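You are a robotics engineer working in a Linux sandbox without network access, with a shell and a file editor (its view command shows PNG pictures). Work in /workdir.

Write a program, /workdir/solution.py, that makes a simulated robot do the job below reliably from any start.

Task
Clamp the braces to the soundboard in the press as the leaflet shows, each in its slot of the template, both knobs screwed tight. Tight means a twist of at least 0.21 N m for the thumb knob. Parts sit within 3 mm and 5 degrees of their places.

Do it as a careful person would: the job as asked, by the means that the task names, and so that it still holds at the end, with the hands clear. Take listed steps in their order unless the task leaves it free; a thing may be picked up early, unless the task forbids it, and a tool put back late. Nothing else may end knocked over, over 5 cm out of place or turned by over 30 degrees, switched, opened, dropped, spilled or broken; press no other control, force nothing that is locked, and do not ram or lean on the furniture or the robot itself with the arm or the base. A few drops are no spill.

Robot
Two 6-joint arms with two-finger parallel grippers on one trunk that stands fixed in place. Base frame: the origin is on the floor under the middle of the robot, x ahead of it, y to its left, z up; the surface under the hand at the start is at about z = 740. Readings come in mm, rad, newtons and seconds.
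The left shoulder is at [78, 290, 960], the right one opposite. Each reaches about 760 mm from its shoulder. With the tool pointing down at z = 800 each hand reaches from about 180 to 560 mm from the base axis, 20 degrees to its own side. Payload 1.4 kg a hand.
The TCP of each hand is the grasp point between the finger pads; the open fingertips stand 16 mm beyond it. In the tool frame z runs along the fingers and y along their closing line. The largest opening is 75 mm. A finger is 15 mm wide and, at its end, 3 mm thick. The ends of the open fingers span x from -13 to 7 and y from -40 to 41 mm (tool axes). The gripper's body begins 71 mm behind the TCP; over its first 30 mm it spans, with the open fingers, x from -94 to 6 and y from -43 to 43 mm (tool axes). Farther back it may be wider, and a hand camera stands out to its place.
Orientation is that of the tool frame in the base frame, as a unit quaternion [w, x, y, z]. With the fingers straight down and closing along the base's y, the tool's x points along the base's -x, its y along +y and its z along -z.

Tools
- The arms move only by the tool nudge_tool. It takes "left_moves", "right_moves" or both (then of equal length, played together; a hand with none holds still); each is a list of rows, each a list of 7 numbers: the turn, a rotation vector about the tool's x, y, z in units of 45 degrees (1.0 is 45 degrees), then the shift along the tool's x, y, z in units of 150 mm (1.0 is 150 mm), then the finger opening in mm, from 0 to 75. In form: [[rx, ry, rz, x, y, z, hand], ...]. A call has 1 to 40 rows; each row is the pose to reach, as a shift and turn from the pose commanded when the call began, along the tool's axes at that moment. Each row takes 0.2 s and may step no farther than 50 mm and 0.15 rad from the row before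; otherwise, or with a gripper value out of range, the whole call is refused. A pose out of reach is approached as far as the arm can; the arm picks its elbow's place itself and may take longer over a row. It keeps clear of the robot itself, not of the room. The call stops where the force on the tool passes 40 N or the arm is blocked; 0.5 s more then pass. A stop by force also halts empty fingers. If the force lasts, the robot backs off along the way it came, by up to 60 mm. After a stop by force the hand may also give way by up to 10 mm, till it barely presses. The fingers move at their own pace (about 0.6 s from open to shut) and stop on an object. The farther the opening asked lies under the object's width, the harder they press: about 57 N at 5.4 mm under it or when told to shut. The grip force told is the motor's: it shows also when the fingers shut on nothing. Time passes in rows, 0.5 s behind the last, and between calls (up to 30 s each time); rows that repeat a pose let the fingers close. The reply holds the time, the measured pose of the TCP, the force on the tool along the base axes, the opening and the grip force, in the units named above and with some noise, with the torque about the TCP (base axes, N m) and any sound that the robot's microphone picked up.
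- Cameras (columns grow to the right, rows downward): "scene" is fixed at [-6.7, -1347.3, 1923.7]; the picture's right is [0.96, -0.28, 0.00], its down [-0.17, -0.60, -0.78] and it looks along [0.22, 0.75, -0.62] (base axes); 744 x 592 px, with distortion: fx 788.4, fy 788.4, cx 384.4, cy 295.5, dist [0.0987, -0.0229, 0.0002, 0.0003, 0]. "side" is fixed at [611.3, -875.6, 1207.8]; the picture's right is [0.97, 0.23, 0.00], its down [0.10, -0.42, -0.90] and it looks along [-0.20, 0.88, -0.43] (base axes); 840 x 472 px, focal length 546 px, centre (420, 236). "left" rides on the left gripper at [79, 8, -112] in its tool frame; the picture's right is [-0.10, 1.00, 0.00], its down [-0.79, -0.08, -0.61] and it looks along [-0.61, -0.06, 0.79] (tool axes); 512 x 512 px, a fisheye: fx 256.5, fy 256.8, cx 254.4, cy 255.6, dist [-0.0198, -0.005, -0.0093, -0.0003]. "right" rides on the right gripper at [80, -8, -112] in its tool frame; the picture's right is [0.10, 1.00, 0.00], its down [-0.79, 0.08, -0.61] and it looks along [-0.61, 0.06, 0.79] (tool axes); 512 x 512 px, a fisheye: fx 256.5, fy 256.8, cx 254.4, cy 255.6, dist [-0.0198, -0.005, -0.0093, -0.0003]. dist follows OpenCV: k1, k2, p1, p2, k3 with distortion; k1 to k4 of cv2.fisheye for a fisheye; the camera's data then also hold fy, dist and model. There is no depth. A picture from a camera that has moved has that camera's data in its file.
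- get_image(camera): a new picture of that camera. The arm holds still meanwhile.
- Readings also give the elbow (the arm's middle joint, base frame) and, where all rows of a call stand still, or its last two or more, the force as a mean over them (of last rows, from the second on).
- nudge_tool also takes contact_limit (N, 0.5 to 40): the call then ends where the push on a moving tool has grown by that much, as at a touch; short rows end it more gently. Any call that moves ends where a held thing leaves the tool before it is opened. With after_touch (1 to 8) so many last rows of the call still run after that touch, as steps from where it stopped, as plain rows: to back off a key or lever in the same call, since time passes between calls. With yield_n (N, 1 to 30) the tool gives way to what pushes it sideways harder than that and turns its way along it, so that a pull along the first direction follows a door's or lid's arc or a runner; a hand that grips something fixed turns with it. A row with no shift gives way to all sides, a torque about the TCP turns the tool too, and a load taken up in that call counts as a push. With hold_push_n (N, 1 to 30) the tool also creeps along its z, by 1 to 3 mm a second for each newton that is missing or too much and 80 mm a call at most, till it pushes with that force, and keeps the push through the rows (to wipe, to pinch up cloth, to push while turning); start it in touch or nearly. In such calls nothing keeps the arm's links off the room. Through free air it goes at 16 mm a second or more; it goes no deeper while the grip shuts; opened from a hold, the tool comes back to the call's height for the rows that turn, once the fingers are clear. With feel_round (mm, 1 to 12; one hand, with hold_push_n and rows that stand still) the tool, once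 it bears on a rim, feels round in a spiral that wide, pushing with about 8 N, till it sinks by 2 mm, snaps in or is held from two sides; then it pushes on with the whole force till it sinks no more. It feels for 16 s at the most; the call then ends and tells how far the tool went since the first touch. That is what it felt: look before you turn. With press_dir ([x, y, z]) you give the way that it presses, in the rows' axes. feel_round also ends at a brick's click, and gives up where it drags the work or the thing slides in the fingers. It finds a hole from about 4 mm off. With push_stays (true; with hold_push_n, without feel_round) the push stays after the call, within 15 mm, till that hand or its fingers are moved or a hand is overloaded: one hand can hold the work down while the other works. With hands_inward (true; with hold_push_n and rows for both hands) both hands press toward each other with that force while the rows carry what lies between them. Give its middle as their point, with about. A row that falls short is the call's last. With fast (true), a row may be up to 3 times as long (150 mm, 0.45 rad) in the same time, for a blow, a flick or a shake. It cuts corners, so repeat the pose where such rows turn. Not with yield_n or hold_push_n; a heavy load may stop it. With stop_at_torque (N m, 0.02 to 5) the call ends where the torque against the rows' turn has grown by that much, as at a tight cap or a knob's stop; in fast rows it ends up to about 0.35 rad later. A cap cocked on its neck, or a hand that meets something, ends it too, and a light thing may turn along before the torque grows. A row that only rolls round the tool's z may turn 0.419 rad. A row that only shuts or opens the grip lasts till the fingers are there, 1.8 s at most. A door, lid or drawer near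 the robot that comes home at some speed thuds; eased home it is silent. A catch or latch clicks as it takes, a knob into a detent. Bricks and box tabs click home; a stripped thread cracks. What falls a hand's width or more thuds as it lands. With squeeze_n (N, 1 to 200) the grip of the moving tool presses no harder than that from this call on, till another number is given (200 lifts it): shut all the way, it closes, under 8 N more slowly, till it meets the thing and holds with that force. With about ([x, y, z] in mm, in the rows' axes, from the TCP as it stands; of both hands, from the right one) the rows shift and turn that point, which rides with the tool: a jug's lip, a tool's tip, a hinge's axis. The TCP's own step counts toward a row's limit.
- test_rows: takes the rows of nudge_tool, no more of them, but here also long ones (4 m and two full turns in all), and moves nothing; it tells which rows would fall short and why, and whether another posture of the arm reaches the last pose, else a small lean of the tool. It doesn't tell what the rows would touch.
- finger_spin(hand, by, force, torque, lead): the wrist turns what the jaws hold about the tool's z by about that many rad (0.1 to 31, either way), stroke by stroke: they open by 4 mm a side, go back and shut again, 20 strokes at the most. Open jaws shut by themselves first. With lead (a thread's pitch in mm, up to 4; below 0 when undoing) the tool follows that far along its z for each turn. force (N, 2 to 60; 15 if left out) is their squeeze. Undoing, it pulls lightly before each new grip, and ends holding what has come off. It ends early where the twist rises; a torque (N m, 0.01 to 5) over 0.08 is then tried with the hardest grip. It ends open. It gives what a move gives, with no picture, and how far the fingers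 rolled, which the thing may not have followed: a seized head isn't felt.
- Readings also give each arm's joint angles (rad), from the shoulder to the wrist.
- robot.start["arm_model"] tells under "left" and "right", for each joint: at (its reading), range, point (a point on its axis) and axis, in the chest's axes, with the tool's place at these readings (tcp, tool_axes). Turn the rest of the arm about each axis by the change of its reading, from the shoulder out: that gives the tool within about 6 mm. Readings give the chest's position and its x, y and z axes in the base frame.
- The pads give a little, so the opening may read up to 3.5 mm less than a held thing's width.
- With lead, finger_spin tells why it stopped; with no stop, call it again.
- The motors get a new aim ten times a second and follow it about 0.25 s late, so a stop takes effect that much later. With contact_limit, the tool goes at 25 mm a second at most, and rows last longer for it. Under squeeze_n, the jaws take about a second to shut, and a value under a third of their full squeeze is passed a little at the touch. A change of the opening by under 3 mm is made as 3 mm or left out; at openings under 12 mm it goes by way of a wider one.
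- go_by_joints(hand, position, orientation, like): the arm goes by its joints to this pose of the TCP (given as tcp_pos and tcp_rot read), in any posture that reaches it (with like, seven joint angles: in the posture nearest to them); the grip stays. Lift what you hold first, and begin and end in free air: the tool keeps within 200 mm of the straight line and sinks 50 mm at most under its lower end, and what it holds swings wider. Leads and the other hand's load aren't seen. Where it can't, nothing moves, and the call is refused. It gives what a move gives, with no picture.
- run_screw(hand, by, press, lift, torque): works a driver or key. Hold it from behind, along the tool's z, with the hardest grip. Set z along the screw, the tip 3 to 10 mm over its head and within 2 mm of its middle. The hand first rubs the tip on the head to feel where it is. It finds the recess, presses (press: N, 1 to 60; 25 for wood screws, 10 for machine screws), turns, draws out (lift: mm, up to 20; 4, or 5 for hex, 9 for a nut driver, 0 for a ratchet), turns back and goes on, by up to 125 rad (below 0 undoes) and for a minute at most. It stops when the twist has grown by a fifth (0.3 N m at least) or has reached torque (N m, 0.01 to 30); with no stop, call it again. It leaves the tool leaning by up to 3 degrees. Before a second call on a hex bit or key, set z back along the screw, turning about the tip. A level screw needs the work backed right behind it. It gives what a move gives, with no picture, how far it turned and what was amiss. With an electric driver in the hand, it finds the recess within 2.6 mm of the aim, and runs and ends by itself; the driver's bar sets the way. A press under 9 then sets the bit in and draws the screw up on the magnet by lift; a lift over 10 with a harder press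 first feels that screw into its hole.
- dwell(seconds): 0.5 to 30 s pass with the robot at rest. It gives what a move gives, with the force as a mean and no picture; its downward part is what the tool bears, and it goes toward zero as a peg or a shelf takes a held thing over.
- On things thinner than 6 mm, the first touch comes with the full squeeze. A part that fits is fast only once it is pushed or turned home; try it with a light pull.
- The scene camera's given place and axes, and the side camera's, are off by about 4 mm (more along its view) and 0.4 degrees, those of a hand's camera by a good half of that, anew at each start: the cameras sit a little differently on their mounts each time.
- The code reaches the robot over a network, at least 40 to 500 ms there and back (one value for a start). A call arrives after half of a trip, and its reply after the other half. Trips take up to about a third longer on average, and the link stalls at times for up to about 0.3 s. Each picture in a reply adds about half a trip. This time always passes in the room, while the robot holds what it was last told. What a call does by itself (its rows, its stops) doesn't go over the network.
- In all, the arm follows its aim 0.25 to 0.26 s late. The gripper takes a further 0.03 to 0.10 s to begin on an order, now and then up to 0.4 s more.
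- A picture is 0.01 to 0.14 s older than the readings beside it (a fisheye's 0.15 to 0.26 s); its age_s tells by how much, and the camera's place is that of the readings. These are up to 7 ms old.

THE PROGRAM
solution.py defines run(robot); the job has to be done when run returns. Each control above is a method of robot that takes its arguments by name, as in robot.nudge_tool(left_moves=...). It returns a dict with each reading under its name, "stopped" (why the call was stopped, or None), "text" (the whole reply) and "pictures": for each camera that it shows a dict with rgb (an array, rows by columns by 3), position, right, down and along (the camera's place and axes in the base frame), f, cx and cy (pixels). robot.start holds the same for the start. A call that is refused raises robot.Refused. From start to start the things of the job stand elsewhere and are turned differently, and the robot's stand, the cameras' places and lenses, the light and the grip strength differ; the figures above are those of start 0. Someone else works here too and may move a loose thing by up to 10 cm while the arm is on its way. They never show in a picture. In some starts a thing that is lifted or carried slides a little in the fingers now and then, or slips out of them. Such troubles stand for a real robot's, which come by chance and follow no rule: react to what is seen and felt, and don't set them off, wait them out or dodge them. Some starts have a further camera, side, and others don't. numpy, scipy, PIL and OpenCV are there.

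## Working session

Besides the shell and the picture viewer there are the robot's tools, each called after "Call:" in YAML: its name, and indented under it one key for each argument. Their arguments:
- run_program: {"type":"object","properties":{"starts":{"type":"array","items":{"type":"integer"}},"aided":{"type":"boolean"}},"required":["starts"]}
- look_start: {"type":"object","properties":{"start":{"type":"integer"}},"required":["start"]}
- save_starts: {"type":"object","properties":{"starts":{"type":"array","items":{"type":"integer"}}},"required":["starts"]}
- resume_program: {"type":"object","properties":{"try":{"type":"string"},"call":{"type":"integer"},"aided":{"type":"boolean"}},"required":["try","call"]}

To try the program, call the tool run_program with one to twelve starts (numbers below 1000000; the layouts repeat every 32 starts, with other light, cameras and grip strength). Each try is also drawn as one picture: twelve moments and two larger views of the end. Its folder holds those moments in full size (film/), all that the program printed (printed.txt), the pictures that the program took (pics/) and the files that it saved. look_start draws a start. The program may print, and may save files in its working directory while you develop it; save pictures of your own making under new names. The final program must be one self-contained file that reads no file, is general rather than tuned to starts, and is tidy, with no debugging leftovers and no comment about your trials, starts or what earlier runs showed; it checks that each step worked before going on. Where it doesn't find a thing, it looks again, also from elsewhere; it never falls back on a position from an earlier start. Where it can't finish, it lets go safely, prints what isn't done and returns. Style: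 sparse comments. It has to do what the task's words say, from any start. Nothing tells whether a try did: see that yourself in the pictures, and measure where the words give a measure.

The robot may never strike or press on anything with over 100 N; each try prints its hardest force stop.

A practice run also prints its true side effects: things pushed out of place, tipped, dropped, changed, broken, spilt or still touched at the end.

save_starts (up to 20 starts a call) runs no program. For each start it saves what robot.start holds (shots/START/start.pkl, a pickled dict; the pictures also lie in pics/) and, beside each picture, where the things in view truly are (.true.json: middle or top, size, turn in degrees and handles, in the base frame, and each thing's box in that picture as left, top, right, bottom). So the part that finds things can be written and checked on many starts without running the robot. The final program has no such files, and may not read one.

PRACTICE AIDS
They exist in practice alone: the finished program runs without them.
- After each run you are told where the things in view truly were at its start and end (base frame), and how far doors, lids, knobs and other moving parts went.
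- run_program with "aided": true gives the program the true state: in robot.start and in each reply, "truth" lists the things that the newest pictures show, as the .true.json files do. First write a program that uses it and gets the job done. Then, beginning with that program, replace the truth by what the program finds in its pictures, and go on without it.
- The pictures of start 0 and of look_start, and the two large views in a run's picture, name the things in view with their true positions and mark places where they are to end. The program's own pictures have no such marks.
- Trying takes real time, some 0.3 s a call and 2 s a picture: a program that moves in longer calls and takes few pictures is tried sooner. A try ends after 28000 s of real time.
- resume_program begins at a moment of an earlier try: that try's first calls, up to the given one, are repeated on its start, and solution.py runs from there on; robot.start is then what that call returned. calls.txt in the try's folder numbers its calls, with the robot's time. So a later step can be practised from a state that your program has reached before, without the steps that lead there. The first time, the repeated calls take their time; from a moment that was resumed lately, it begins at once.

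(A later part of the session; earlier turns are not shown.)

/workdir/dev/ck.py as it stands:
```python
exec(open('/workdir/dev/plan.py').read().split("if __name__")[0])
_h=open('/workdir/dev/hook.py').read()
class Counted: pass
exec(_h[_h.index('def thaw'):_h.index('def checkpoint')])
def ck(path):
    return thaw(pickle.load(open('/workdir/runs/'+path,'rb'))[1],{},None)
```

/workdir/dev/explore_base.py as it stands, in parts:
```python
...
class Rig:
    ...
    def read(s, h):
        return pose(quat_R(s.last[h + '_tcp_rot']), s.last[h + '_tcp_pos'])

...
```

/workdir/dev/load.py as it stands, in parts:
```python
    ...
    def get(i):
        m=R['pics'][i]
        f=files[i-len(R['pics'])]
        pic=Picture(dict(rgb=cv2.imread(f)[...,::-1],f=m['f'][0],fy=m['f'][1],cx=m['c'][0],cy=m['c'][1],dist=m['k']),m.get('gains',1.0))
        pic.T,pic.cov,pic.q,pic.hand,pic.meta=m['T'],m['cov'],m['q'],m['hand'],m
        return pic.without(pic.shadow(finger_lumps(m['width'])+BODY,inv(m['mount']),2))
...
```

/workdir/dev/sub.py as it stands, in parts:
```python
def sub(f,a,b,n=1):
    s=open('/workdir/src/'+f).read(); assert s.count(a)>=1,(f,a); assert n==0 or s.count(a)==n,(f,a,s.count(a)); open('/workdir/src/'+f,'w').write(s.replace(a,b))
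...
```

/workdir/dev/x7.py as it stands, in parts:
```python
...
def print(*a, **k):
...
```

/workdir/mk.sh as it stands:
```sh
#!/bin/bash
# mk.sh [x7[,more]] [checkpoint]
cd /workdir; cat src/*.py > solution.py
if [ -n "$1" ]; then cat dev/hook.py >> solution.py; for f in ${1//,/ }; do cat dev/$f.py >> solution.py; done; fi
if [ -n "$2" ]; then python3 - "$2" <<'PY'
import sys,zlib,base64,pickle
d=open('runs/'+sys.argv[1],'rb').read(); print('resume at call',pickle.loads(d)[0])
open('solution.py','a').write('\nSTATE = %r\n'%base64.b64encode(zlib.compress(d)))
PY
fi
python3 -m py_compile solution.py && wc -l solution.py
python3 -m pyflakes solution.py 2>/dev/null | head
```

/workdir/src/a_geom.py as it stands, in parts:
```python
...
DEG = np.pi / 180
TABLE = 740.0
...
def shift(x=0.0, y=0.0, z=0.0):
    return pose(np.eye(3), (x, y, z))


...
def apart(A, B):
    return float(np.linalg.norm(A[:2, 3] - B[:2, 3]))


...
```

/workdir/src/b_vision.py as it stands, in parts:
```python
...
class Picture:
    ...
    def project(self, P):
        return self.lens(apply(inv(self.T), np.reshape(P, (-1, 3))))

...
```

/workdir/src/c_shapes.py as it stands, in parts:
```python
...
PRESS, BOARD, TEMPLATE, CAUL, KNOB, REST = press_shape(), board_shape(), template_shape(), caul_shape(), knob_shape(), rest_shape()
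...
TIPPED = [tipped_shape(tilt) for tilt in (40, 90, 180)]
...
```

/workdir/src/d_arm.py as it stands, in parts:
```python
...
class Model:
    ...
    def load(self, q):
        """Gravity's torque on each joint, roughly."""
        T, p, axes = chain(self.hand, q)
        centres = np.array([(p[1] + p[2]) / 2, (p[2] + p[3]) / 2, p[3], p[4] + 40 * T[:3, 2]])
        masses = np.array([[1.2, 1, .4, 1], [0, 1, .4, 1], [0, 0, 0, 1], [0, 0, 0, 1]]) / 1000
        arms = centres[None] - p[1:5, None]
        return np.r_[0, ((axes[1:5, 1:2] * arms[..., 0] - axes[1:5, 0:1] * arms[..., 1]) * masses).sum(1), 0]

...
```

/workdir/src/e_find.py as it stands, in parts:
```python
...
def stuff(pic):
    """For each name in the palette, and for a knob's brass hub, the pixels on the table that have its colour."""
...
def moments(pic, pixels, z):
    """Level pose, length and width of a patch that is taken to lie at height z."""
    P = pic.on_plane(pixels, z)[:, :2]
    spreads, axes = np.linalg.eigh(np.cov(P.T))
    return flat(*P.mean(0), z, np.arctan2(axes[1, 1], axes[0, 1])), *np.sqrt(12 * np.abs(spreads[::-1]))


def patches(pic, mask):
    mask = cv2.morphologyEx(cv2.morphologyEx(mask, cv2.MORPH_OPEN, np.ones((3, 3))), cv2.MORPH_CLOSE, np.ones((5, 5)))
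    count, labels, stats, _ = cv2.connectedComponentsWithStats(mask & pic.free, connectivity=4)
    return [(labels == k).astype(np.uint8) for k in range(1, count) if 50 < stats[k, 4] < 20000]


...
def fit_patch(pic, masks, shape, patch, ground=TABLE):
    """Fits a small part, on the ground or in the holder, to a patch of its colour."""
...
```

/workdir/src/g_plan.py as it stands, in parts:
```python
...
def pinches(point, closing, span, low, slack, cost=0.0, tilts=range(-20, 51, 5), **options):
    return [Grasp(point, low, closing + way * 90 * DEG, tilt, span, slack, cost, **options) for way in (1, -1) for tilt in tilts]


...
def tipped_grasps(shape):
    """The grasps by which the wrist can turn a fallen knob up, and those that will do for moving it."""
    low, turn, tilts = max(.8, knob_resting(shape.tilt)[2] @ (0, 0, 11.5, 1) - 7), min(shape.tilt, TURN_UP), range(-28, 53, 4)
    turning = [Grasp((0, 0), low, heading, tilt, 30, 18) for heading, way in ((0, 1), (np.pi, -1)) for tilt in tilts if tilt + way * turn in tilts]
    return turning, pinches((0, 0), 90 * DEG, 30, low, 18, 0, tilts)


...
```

```bash
cd /workdir; for d in runs/062_start*; do echo == $d; grep -E "TOSS|LANDED|LOST|STATE|NOT FOUND|##|took|put" $d/log.txt | cut -c1-170; done
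```

```text
== runs/062_start379
[137s c87 p32] took @454,484 lean 0 knob left tilt 0 [0. 0. 8.] span 30 width 27.9 calls 8
[143s c89 p32] TOSS pitch 35 [612.   296.   827.56]
[146s c92 p33] LANDED [588. 265. 748.] 153 180 moved 39
[150s c96 p35] STATE 180 true 180 [588. 265. 748.]
[167s c107 p37] took @595,258 lean 0 knob left tilt 28 [0.   0.   4.91] span 30 width 27.9 calls 11
[178s c113 p37] put [ -0.    -0.    -2.09 324.   456.   740.  ]
[195s c124 p39] took @320,451 lean 0 knob left tilt 48 [0.   0.   5.85] span 30 width 27.7 calls 11
[208s c131 p39] put [ -0.92  -1.09  -1.17 260.84 259.22 754.55]
[213s c133 p40] STATE 90 true 90 [252. 271. 754.]
[228s c142 p42] took @263,257 lean 0 knob left tilt -24 [ 0.    0.   11.86] span 30 width 27.7 calls 9
[242s c148 p42] put [  0.92  -1.09   1.17 294.53 566.33 749.68]
[246s c150 p43] STATE 0 true 0 [279. 557. 748.]
[265s c162 p46] took @523,435 lean 0 knob left tilt 20 [0.   0.   9.59] span 30 width 29.0 calls 10
[271s c164 p46] TOSS pitch 60 [612.   392.   799.47]
[274s c166 p47] LANDED [715. 446. 748.] -149 0 moved 116
[283s c174 p49] STATE 0 true 0 [715. 446. 748.]
[292s c178 p51] ## Trouble: the knob is not where it was
[316s c193 p54] took @292,554 lean 0 knob left tilt 0 [0. 0. 8.] span 30 width 28.8 calls 10
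[322s c195 p54] TOSS pitch 35 [484.   488.   816.43]
[326s c198 p55] LANDED [482. 512. 748.] 85 0 moved 24
[331s c203 p57] STATE 0 true 0 [482. 512. 748.]
[335s c207 p59] ## Trouble: the knob is not where it was
[357s c221 p62] took @470,463 lean 0 knob left tilt 0 [0. 0. 8.] span 30 width 29.0 calls 9
[362s c223 p62] TOSS pitch 35 [484.   552.   835.15]
[364s c225 p63] LANDED [506. 651. 754.] -56 90 moved 101
[369s c230 p65] STATE 90 true 90 [506. 651. 754.]
[385s c240 p67] took @524,645 lean 0 knob left tilt 36 [ 0.    0.   12.56] span 30 width 28.1 calls 10
[398s c246 p67] put [ -0.    -0.    -1.75 260.   200.   740.  ]
[422s c256 p69] took @259,194 lean 0 knob right tilt 48 [ 0.    0.   13.05] span 30 width 27.7 calls 9
[439s c264 p69] put [   1.14   -0.95    1.46  257.47 -233.67  749.68]
[443s c266 p70] STATE 0 true 0 [ 258. -243.  748.]
[466s c277 p73] took @260,-244 lean 0 knob left tilt 35 [ 0.    0.   10.51] span 30 width 27.7 calls 8
[472s c278 p73] ## Trouble: the left arm was stopped: stopped in row 32 (left hand): the force on the tool passed its limit at 40 N (the readings are from after the stop)
[489s c286 p73] put [  0.   0.   0. 420. 584. 740.]
[492s c287 p73] ## left: ['tosses'] real 356
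== runs/062_start380
[147s c88 p32] took @305,385 lean 0 knob left tilt 0 [0. 0. 8.] span 30 width 27.8 calls 9
[153s c90 p32] TOSS pitch 35 [388.   552.   811.98]
[155s c92 p33] LANDED [487. 408. 748.] -46 0 moved 175
[161s c97 p35] STATE 0 true 0 [487. 408. 748.]
[177s c106 p38] took @481,415 lean 0 knob left tilt 0 [0. 0. 8.] span 30 width 27.8 calls 7
[184s c108 p38] TOSS pitch 60 [388.   552.   844.74]
[187s c110 p39] LANDED [409. 553. 748.] 62 0 moved 21
[192s c115 p41] STATE 0 true 0 [409. 553. 748.]
[210s c126 p44] took @396,564 lean 0 knob left tilt 0 [0. 0. 8.] span 30 width 28.6 calls 9
[216s c128 p44] TOSS pitch 45 [516.   552.   807.51]
[219s c130 p45] LANDED [580. 539. 754.] 166 90 moved 65
[221s c132 p46] NOT FOUND
[225s c136 p47] NOT FOUND
[229s c140 p48] NOT FOUND
[232s c144 p49] NOT FOUND
[238s c147 p49] ## left: [] real 164
== runs/062_start381
[142s c84 p31] ## Trouble: the knob is not where it was
[166s c97 p34] took @376,511 lean 0 knob left tilt 0 [0. 0. 8.] span 30 width 27.9 calls 8
[171s c99 p34] TOSS pitch 35 [516.   552.   847.54]
[174s c101 p35] LANDED [535. 547. 748.] 161 0 moved 20
[179s c106 p37] STATE 0 true 0 [535. 547. 748.]
[195s c116 p40] took @519,555 lean 0 knob left tilt 25 [0.   0.   9.93] span 30 width 29.7 calls 7
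[200s c117 p40] ## Trouble: the left arm was stopped: out of reach
[222s c128 p40] put [  0.     0.    -2.57 523.82 559.42 741.07]
[239s c139 p43] took @520,558 lean 0 knob left tilt 25 [0.   0.   9.93] span 30 width 29.9 calls 8
[244s c141 p43] TOSS pitch 35 [452.   520.   819.52]
[247s c143 p44] LANDED [443. 507. 748.] -20 0 moved 16
[253s c148 p46] STATE 0 true 0 [443. 507. 748.]
[273s c159 p49] took @430,518 lean 0 knob left tilt 0 [0. 0. 8.] span 30 width 29.5 calls 9
[280s c161 p49] TOSS pitch 60 [420.   520.   804.01]
[285s c164 p50] LANDED [389. 464. 748.] 145 0 moved 64
[290s c168 p52] STATE 0 true 0 [389. 464. 748.]
[298s c172 p52] ## left: [] real 207
== runs/062_start382
[138s c85 p32] took @612,189 lean 0 knob left tilt 35 [ 0.    0.   10.51] span 30 width 29.3 calls 8
[143s c87 p32] TOSS pitch 35 [548.   456.   804.38]
[148s c91 p33] LANDED [556. 481. 754.] -1 90 moved 26
[154s c96 p35] STATE 90 true 90 [556. 481. 754.]
[171s c105 p37] took @553,477 lean 0 knob left tilt -8 [ 0.    0.   10.68] span 30 width 27.9 calls 9
[183s c111 p37] put [  0.     0.     2.79 324.   424.   740.  ]
[198s c120 p39] took @319,431 lean 0 knob left tilt 48 [ 0.    0.   13.05] span 30 width 27.7 calls 9
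[213s c126 p39] put [ -0.69  -1.2   -0.88 331.28 411.4  749.68]
[217s c128 p40] STATE 0 true 0 [325. 424. 748.]
[233s c137 p43] took @461,506 lean 0 knob left tilt 0 [0. 0. 8.] span 30 width 28.1 calls 7
[239s c139 p43] TOSS pitch 60 [324.   488.   839.21]
[243s c141 p44] LANDED [340. 503. 748.] 156 0 moved 22
[247s c145 p46] STATE 0 true 0 [340. 503. 748.]
[266s c156 p49] took @326,424 lean 0 knob left tilt 0 [0. 0. 8.] span 30 width 29.9 calls 9
[271s c158 p49] TOSS pitch 45 [612.   264.   814.81]
[274s c161 p50] LANDED [642. 310. 748.] 97 0 moved 55
[279s c166 p52] STATE 0 true 0 [642. 310. 748.]
[298s c177 p55] took @340,503 lean 0 knob left tilt 0 [0. 0. 8.] span 30 width 27.9 calls 9
[305s c179 p55] TOSS pitch 70 [356.  584.  803.3]
[308s c181 p56] LANDED [368. 617. 748.] -40 0 moved 35
[315s c187 p58] STATE 0 true 0 [368. 617. 748.]
[324s c191 p58] ## left: [] real 232
== runs/062_start383
[144s c88 p32] took @673,302 lean 0 knob left tilt 40 [ 0.    0.   10.75] span 30 width 29.9 calls 9
[149s c90 p32] TOSS pitch 35 [516.   552.   811.43]
[152s c92 p33] LANDED [517. 572. 748.] -101 0 moved 20
[157s c96 p35] STATE 0 true 0 [517. 572. 748.]
[178s c109 p38] took @449,560 lean 0 knob left tilt 15 [0.   0.   9.23] span 30 width 29.6 calls 10
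[183s c111 p38] TOSS pitch 60 [580.   488.   814.77]
[188s c114 p39] LANDED [683. 495. 748.] 112 0 moved 103
[193s c118 p41] STATE 0 true 0 [683. 495. 748.]
[210s c129 p44] took @529,563 lean 0 knob left tilt 30 [ 0.    0.   10.23] span 30 width 29.9 calls 9
[214s c131 p44] TOSS pitch 45 [484.   584.   816.23]
[219s c134 p45] LANDED [588. 597. 754.] -155 90 moved 105
[225s c139 p47] STATE 90 true 90 [588. 597. 754.]
[225s c139 p47] ## Trouble: the knob cannot be reached
[238s c147 p49] STATE 90 true 90 [588. 597. 754.]
[238s c147 p49] ## Trouble: the knob cannot be reached
[247s c152 p50] NOT FOUND
[255s c159 p52] STATE 90 true 90 [588. 597. 754.]
[255s c159 p52] ## Trouble: the knob cannot be reached
[266s c163 p52] ## left: [] real 184
== runs/062_start384
[153s c88 p32] took @512,576 lean 0 knob left tilt 25 [0.   0.   9.93] span 30 width 29.8 calls 8
[158s c90 p32] TOSS pitch 35 [548.   520.   825.92]
[160s c92 p33] LANDED [578. 588. 748.] -125 180 moved 74
[169s c99 p35] STATE 180 true 180 [578. 588. 748.]
[182s c106 p37] took @566,592 lean 0 knob left tilt 48 [0.   0.   5.85] span 30 width 28.1 calls 7
[199s c113 p37] put [ -0.46  -1.27  -0.59 263.72 548.88 754.55]
[203s c115 p38] STATE 90 true 90 [263. 553. 754.]
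[219s c123 p40] took @264,550 lean 0 knob left tilt -24 [ 0.    0.   11.86] span 30 width 27.9 calls 8
[233s c129 p40] put [  0.23  -1.31   0.3  273.68 588.98 749.68]
[237s c131 p41] STATE 0 true 0 [264. 582. 748.]
[258s c143 p44] took @589,428 lean 0 knob left tilt 30 [ 0.    0.   10.23] span 30 width 29.9 calls 10
[263s c145 p44] TOSS pitch 60 [548.   520.   838.65]
[267s c147 p45] LANDED [554. 505. 754.] 104 90 moved 16
[274s c153 p47] STATE 90 true 90 [554. 505. 754.]
[296s c165 p49] took @543,510 lean 0 knob left tilt 24 [ 0.    0.   11.86] span 30 width 28.1 calls 12
[315s c174 p49] put [  0.     0.     2.79 356.   -56.   740.  ]
[337s c184 p51] took @350,-47 lean 0 knob right tilt 48 [ 0.    0.   13.05] span 30 width 27.9 calls 9
[353s c191 p51] put [   0.69   -1.2     0.88  267.28 -395.4   749.68]
[358s c193 p52] STATE 0 true 0 [ 259. -405.  748.]
[377s c204 p55] took @254,588 lean 0 knob left tilt 0 [0. 0. 8.] span 30 width 29.9 calls 8
[385s c206 p55] TOSS pitch 45 [612.   328.   817.29]
[388s c209 p56] LANDED [733. 376. 748.] -174 180 moved 130
[395s c214 p58] STATE 180 true 180 [733. 376. 748.]
[410s c222 p60] took @723,380 lean 0 knob left tilt 52 [0.   0.   5.97] span 30 width 29.9 calls 8
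[424s c228 p60] put [  1.56  -0.57   2.   256.28 555.12 754.55]
[428s c230 p61] STATE 90 true 90 [271. 540. 754.]
[444s c239 p63] took @255,550 lean 0 knob left tilt -24 [ 0.    0.   11.86] span 30 width 27.9 calls 9
[461s c246 p63] put [  0.23  -1.31   0.3  273.68 588.98 749.68]
[465s c248 p64] STATE 0 true 0 [265. 579. 748.]
[483s c259 p67] took @258,580 lean 0 knob left tilt 0 [0. 0. 8.] span 30 width 28.2 calls 9
[490s c261 p67] TOSS pitch 70 [612.   296.   842.94]
[494s c264 p68] LANDED [648. 362. 754.] 53 90 moved 75
[499s c268 p70] STATE 90 true 90 [648. 362. 754.]
[518s c278 p72] took @635,374 lean 0 knob left tilt 48 [ 0.    0.   13.05] span 30 width 27.9 calls 10
[535s c285 p72] put [ -0.46  -1.27  -0.59 271.15 542.64 749.68]
[539s c287 p73] STATE 0 true 0 [266. 549. 748.]
[547s c291 p73] ## left: [] real 357
== runs/062_start386
[146s c91 p32] took @459,550 lean 0 knob left tilt 15 [0.   0.   9.23] span 30 width 28.2 calls 11
[150s c93 p32] TOSS pitch 35 [516.   584.   838.53]
[152s c95 p33] LANDED [545. 580. 748.] 84 0 moved 29
[157s c100 p35] STATE 0 true 0 [545. 580. 748.]
[175s c111 p38] took @567,400 lean 0 knob left tilt 25 [0.   0.   9.93] span 30 width 29.8 calls 9
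[181s c113 p38] TOSS pitch 60 [548.   264.   839.13]
[184s c115 p39] LANDED [619. 282. 754.] 64 90 moved 73
[189s c119 p41] STATE 90 true 90 [619. 282. 754.]
[203s c127 p43] took @611,290 lean 0 knob left tilt 32 [ 0.    0.   12.35] span 30 width 27.8 calls 8
[218s c134 p43] put [   0.     0.    -1.4  260.  -152.   740. ]
[242s c145 p45] took @265,-160 lean 0 knob right tilt 48 [ 0.    0.   13.05] span 30 width 27.8 calls 10
[261s c153 p45] put [   0.46   -1.27    0.59  271.15 -526.64  749.68]
[265s c155 p46] STATE 0 true 0 [ 258. -530.  748.]
[285s c167 p49] took @529,585 lean 0 knob left tilt 30 [ 0.    0.   10.23] span 30 width 29.5 calls 8
[288s c168 p49] ## Trouble: the left arm was stopped: stopped in row 14 (left hand): the force on the tool passed its limit at 40 N (the readings are from after the stop)
[304s c176 p49] put [  0.    0.    0.7 516.  456.  740. ]
[322s c188 p52] took @514,456 lean 0 knob left tilt 20 [0.   0.   9.59] span 30 width 28.2 calls 10
[326s c190 p52] TOSS pitch 35 [612.   392.   833.03]
[328s c192 p53] LANDED [629. 384. 748.] 87 0 moved 19
[333s c196 p55] STATE 0 true 0 [629. 384. 748.]
[351s c208 p58] took @614,390 lean 0 knob left tilt 35 [ 0.    0.   10.51] span 30 width 29.5 calls 10
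[354s c209 p58] ## Trouble: the left arm was stopped: stopped in row 13 (left hand): the force on the tool passed its limit at 40 N (the readings are from after the stop)
[376s c218 p58] put [   0.     0.     0.7  260.  -152.   740. ]
[409s c232 p61] took @261,-150 lean 0 knob left tilt 20 [0.   0.   9.59] span 30 width 29.8 calls 9
[418s c234 p61] TOSS pitch 35 [292.   552.   832.65]
[421s c236 p62] LANDED [359. 575. 748.] 175 180 moved 71
[426s c241 p64] STATE 180 true 180 [359. 575. 748.]
[443s c251 p66] took @342,576 lean 0 knob left tilt 48 [0.   0.   5.85] span 30 width 29.8 calls 10
[458s c258 p66] put [ -0.46  -1.27  -0.59 263.72 452.88 754.55]
[463s c260 p67] STATE 90 true 90 [267. 456. 754.]
[479s c269 p69] took @259,461 lean 0 knob left tilt 0 [ 0.  0. 10.] span 30 width 28.1 calls 9
[495s c276 p69] put [  0.     0.     3.14 292.   488.   740.  ]
[511s c286 p71] took @282,491 lean 0 knob left tilt 48 [ 0.    0.   13.05] span 30 width 27.8 calls 10
[526s c292 p71] put [ -0.46  -1.27  -0.59 271.15 446.64 749.68]
[531s c294 p72] STATE 0 true 0 [271. 457. 748.]
[544s c303 p75] took @261,461 lean 0 knob left tilt 0 [0. 0. 8.] span 30 width 29.8 calls 7
[551s c305 p75] TOSS pitch 60 [388.   584.   813.13]
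[554s c307 p76] LANDED [450. 617. 748.] 91 0 moved 70
[559s c312 p78] STATE 0 true 0 [450. 617. 748.]
[578s c325 p81] took @435,625 lean 0 knob left tilt 20 [0.   0.   9.59] span 30 width 29.8 calls 10
[583s c327 p81] TOSS pitch 45 [548.   424.   844.57]
[587s c330 p82] LANDED [639. 491. 754.] 159 90 moved 113
[591s c334 p84] STATE 90 true 90 [639. 491. 754.]
[610s c344 p86] took @627,496 lean 0 knob left tilt 52 [ 0.    0.   13.17] span 30 width 27.8 calls 10
[625s c351 p86] put [   0.     0.    -1.4  260.  -152.   740. ]
[650s c362 p88] took @265,-162 lean 0 knob right tilt 48 [ 0.    0.   13.05] span 30 width 27.8 calls 10
[662s c368 p88] put [  -1.14   -0.95   -1.46  353.47 -454.33  749.68]
[666s c370 p89] STATE 0 true 0 [ 356. -439.  748.]
[674s c374 p89] ## left: [] real 472
== runs/062_start387
[159s c88 p32] took @319,224 lean 0 knob left tilt 0 [0. 0. 8.] span 30 width 29.7 calls 9
[167s c90 p32] TOSS pitch 35 [324.   488.   847.77]
[170s c92 p33] LANDED [352. 366. 748.] 32 0 moved 125
[175s c96 p35] STATE 0 true 0 [352. 366. 748.]
[190s c105 p38] took @357,361 lean 0 knob left tilt 0 [0. 0. 8.] span 30 width 30.0 calls 7
[197s c107 p38] TOSS pitch 60 [388.   360.   811.66]
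[200s c109 p39] LANDED [402. 370. 748.] 134 0 moved 17
[205s c113 p41] STATE 0 true 0 [402. 370. 748.]
[221s c122 p44] took @405,364 lean 0 knob left tilt 0 [0. 0. 8.] span 30 width 28.0 calls 7
[227s c124 p44] TOSS pitch 45 [516.  392.  839.1]
[232s c128 p45] LANDED [678. 317. 748.] -45 0 moved 179
[240s c134 p47] STATE 0 true 0 [678. 317. 748.]
[264s c148 p50] took @676,311 lean 0 knob left tilt 40 [ 0.    0.   10.75] span 30 width 30.0 calls 11
[269s c149 p50] ## Trouble: the left arm was stopped: stopped in row 21 (left hand): the force on the tool passed its limit at 49 N (the readings are from after the stop)
[285s c157 p50] put [ -0.     0.    -3.11 682.74 310.46 739.89]
[306s c170 p53] took @672,310 lean 0 knob left tilt 40 [ 0.    0.   10.75] span 30 width 29.7 calls 10
[312s c172 p53] TOSS pitch 35 [388.   360.   849.51]
[316s c174 p54] LANDED [393. 374. 748.] -24 0 moved 15
[320s c178 p56] STATE 0 true 0 [393. 374. 748.]
[341s c190 p59] took @396,368 lean 0 knob left tilt 0 [0. 0. 8.] span 30 width 29.4 calls 10
[347s c192 p59] TOSS pitch 60 [516.   392.   840.74]
[352s c195 p60] LANDED [652. 340. 754.] -23 90 moved 146
[360s c201 p62] STATE 90 true 90 [652. 340. 754.]
[360s c201 p62] ## Trouble: the knob cannot be reached
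[375s c210 p64] STATE 90 true 90 [652. 340. 754.]
[375s c210 p64] ## Trouble: the knob cannot be reached
[390s c219 p66] STATE 90 true 90 [652. 340. 754.]
[390s c219 p66] ## Trouble: the knob cannot be reached
[406s c228 p68] STATE 90 true 90 [652. 340. 754.]
[406s c228 p68] ## Trouble: the knob cannot be reached
[418s c232 p68] ## left: [] real 273
```

```bash
cd /workdir; python3 - <<'E'
exec(open('dev/sub.py').read())
sub('g_plan.py',"""    return turning, pinches((0, 0), 90 * DEG, 30, low, 18, 0, tilts)
""","""    endwise = pinches((-3, 0), 0, 17, low, 18, 1, tilts) * (shape.tilt == 90)
    return turning, pinches((0, 0), 90 * DEG, 30, low, 18, 0, tilts) + endwise
""")
E
cat dev/t407.py; cat dev/t409.py | head -40; ls runs/062_start380/pics | tail -8
```

```text
# regression: scans of recorded runs, old against new
import sys
exec(open('/workdir/dev/st.py').read())
OLD={}
for f in sorted(glob.glob('/workdir/old/src_ctx18b/*.py')): exec(open(f).read(),OLD)
n=0;t_old=t_new=0
for d in sorted(glob.glob(f'/workdir/runs/{sys.argv[1]}_start*')):
    run=d.split('/')[-1]; R,get=load(run); L=open(d+'/log.txt').read().split('\n')
    b=ck(run+'/ck_5.pkl'); b.__class__=Job; big=[t for t in b.things if t.shape not in SMALL]
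    knobstage=False
    for l in L:
        knobstage|='done the caul' in l
        m=re.search(r'p(\d+)\] scan',l)
        if not m: continue
        pic=get(int(m[1])); t0=time.time(); mo=OLD['stuff'](pic); cover=b.uncovered(pic,[t for t in big if not (knobstage and t.shape is CAUL)],3)
        A=OLD['find_small'](cover,mo); t1=time.time(); B=find_small(cover,stuff(pic)); t_old+=t1-t0; t_new+=time.time()-t1; n+=1
        f=lambda F:sorted((x.shape.name[:4],round(x.shape.top),int(x.X[0,3]),int(x.X[1,3]),round(x.merit,2)) for x in F)
        a,c=f(A),f(B)
        same=lambda u,v:u[:2]==v[:2] and abs(u[2]-v[2])+abs(u[3]-v[3])<4
        da=[u for u in a if not any(same(u,v) for v in c)]; dc=[v for v in c if not any(same(u,v) for u in a)]
        if da or dc: print(run,m[1],'close' if pic.T[2,3]<975 else '','old',da,'new',dc,flush=True)
print(n,t_old/n,t_new/n)
import re,numpy as np
r=[]
for l in open('/tmp/c.txt'):
    m=[float(x) for x in re.findall(r"'(-?[\d.]+)/",l)]; t=int(l.split()[2]); k={40:1,90:2,180:3}[t]
    r.append((round(m[k],2),round(m[k]-max(m[:k]+m[k+1:]),2),l[:9]))
print(sorted(r)[:8]); print(sorted(r,key=lambda x:x[1])[:6])
160_left.json
160_left.png
164_left.json
164_left.png
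168_left.json
168_left.png
173_left.json
173_left.png
```

```bash
cd /workdir; cat dev/st.py; cat > dev/t412.py <<'E'
exec(open('/workdir/dev/st.py').read())
run='062_start380'; R,get=load(run)
tiles=[]
for k in (45,46,47):
    pic=get(k); masks=stuff(pic)
    uv=pic.project(np.array([[580,539,754.]]))[0].astype(int)
    crop=lambda im: cv2.resize(im[max(0,uv[1]-50):uv[1]+50,max(0,uv[0]-50):uv[0]+50],(300,300),interpolation=cv2.INTER_NEAREST)
    im=np.clip(pic.img,0,255).astype(np.uint8)
    m=np.dstack([masks['knob'],masks['hub'],pic.free]).astype(np.uint8)*120
    tiles.append(np.vstack([crop(im),crop(m)]))
    for patch in patches(pic,masks['knob']):
        X,l,w=moments(pic,cv2.findNonZero(patch),TABLE+10)
        if apart(X,shift(580,539,750))<60: print(k,X[:2,3],l,w,[(s.tilt,round(fit_patch(pic,masks,s,patch).merit,2)) for s in (KNOB,*TIPPED)])
cv2.imwrite('v1.png',np.hstack(tiles)[...,::-1])
E
python3 dev/t412.py; (python3 dev/t407.py '05[89]' > /tmp/t407.txt 2>&1 &)
```

```text
exec(open('/workdir/dev/ck.py').read())
_l=open('/workdir/dev/load.py').read(); exec(_l[_l.index('def load'):])
import re,ast
def cases(runs):
    out=[]
    for d in sorted(sum([glob.glob(f'/workdir/runs/{r}_start*') for r in runs],[])):
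        run=d.split('/')[-1]; R=pickle.load(open(d+'/rec.pkl','rb')); L=open(d+'/log.txt').read().split('\n'); done=0; seen=[]
        for k,l in enumerate(L):
            done+='] done ' in l
            m=re.search(r"c(\d+) p(\d+)\] STRAY '(.*)' (\[.*?\]) (\[.*\]) TRUTH",l)
            if m:
                p=int(m[2]); name=m[3]; point=np.array(ast.literal_eval(m[4]))
                def tr(i): return [t for t in R['pics'][i]['truth'] or [] if t['name']==name]
                T={tuple(np.round(t['centre'])):t for i in range(p-2,min(p+2,len(R['pics']))) for t in tr(i) if not (abs(t['centre'][2]-774)<1 and t['tilt']<3)}
                out.append(dict(run=run,p=p,name=name,point=point,found=ast.literal_eval(m[5]),truth=list(T.values()),done=done,call=int(m[1])))
    return out
def targets(runs):
    seen=set(); out=[]; cache={}
    for c in cases(runs):
        R=cache.setdefault(c['run'],None) or pickle.load(open(f"/workdir/runs/{c['run']}/rec.pkl",'rb')); cache[c['run']]=R
        for t in R['pics'][c['p']]['truth'] or []:
            P=np.array(t['centre']); key=(c['run'],tuple(np.round(P/6)))
            if t['name']==c['name'] and not (t['tilt']<2 and abs(P[2]-748)<1) and not (abs(P[2]-774)<1 and t['tilt']%180<3) and key not in seen and np.linalg.norm(P[:2]-c['point'][:2])<175:
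                seen.add(key); out.append(dict(c,P=P,tilt=t['tilt'],hit=any(np.linalg.norm(np.array(f[1])-P)<14 for f in c['found'])))
    return out
45 [577.9  550.43] 30.037637737316256 12.085174561113352 [(0, np.float64(0.32)), (40, np.float64(0.43)), (90, np.float64(0.53)), (180, np.float64(-0.11))]
46 [577.5  555.98] 31.118189669788904 11.240125783257154 [(0, np.float64(0.23)), (40, np.float64(0.48)), (90, np.float64(0.55)), (180, np.float64(-0.09))]
47 [577.6  555.36] 30.75163069736832 11.331181266246572 [(0, np.float64(0.28)), (40, np.float64(0.48)), (90, np.float64(0.53)), (180, np.float64(-0.09))]
```

View /workdir/v1.png

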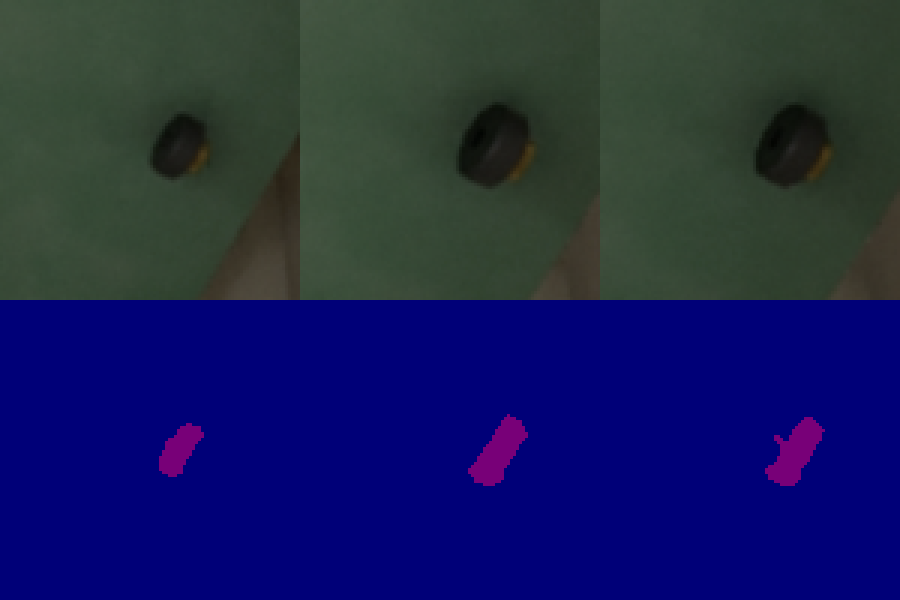

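```bash
cd /workdir; ./mk.sh x7
```

```text
2456 solution.py
```

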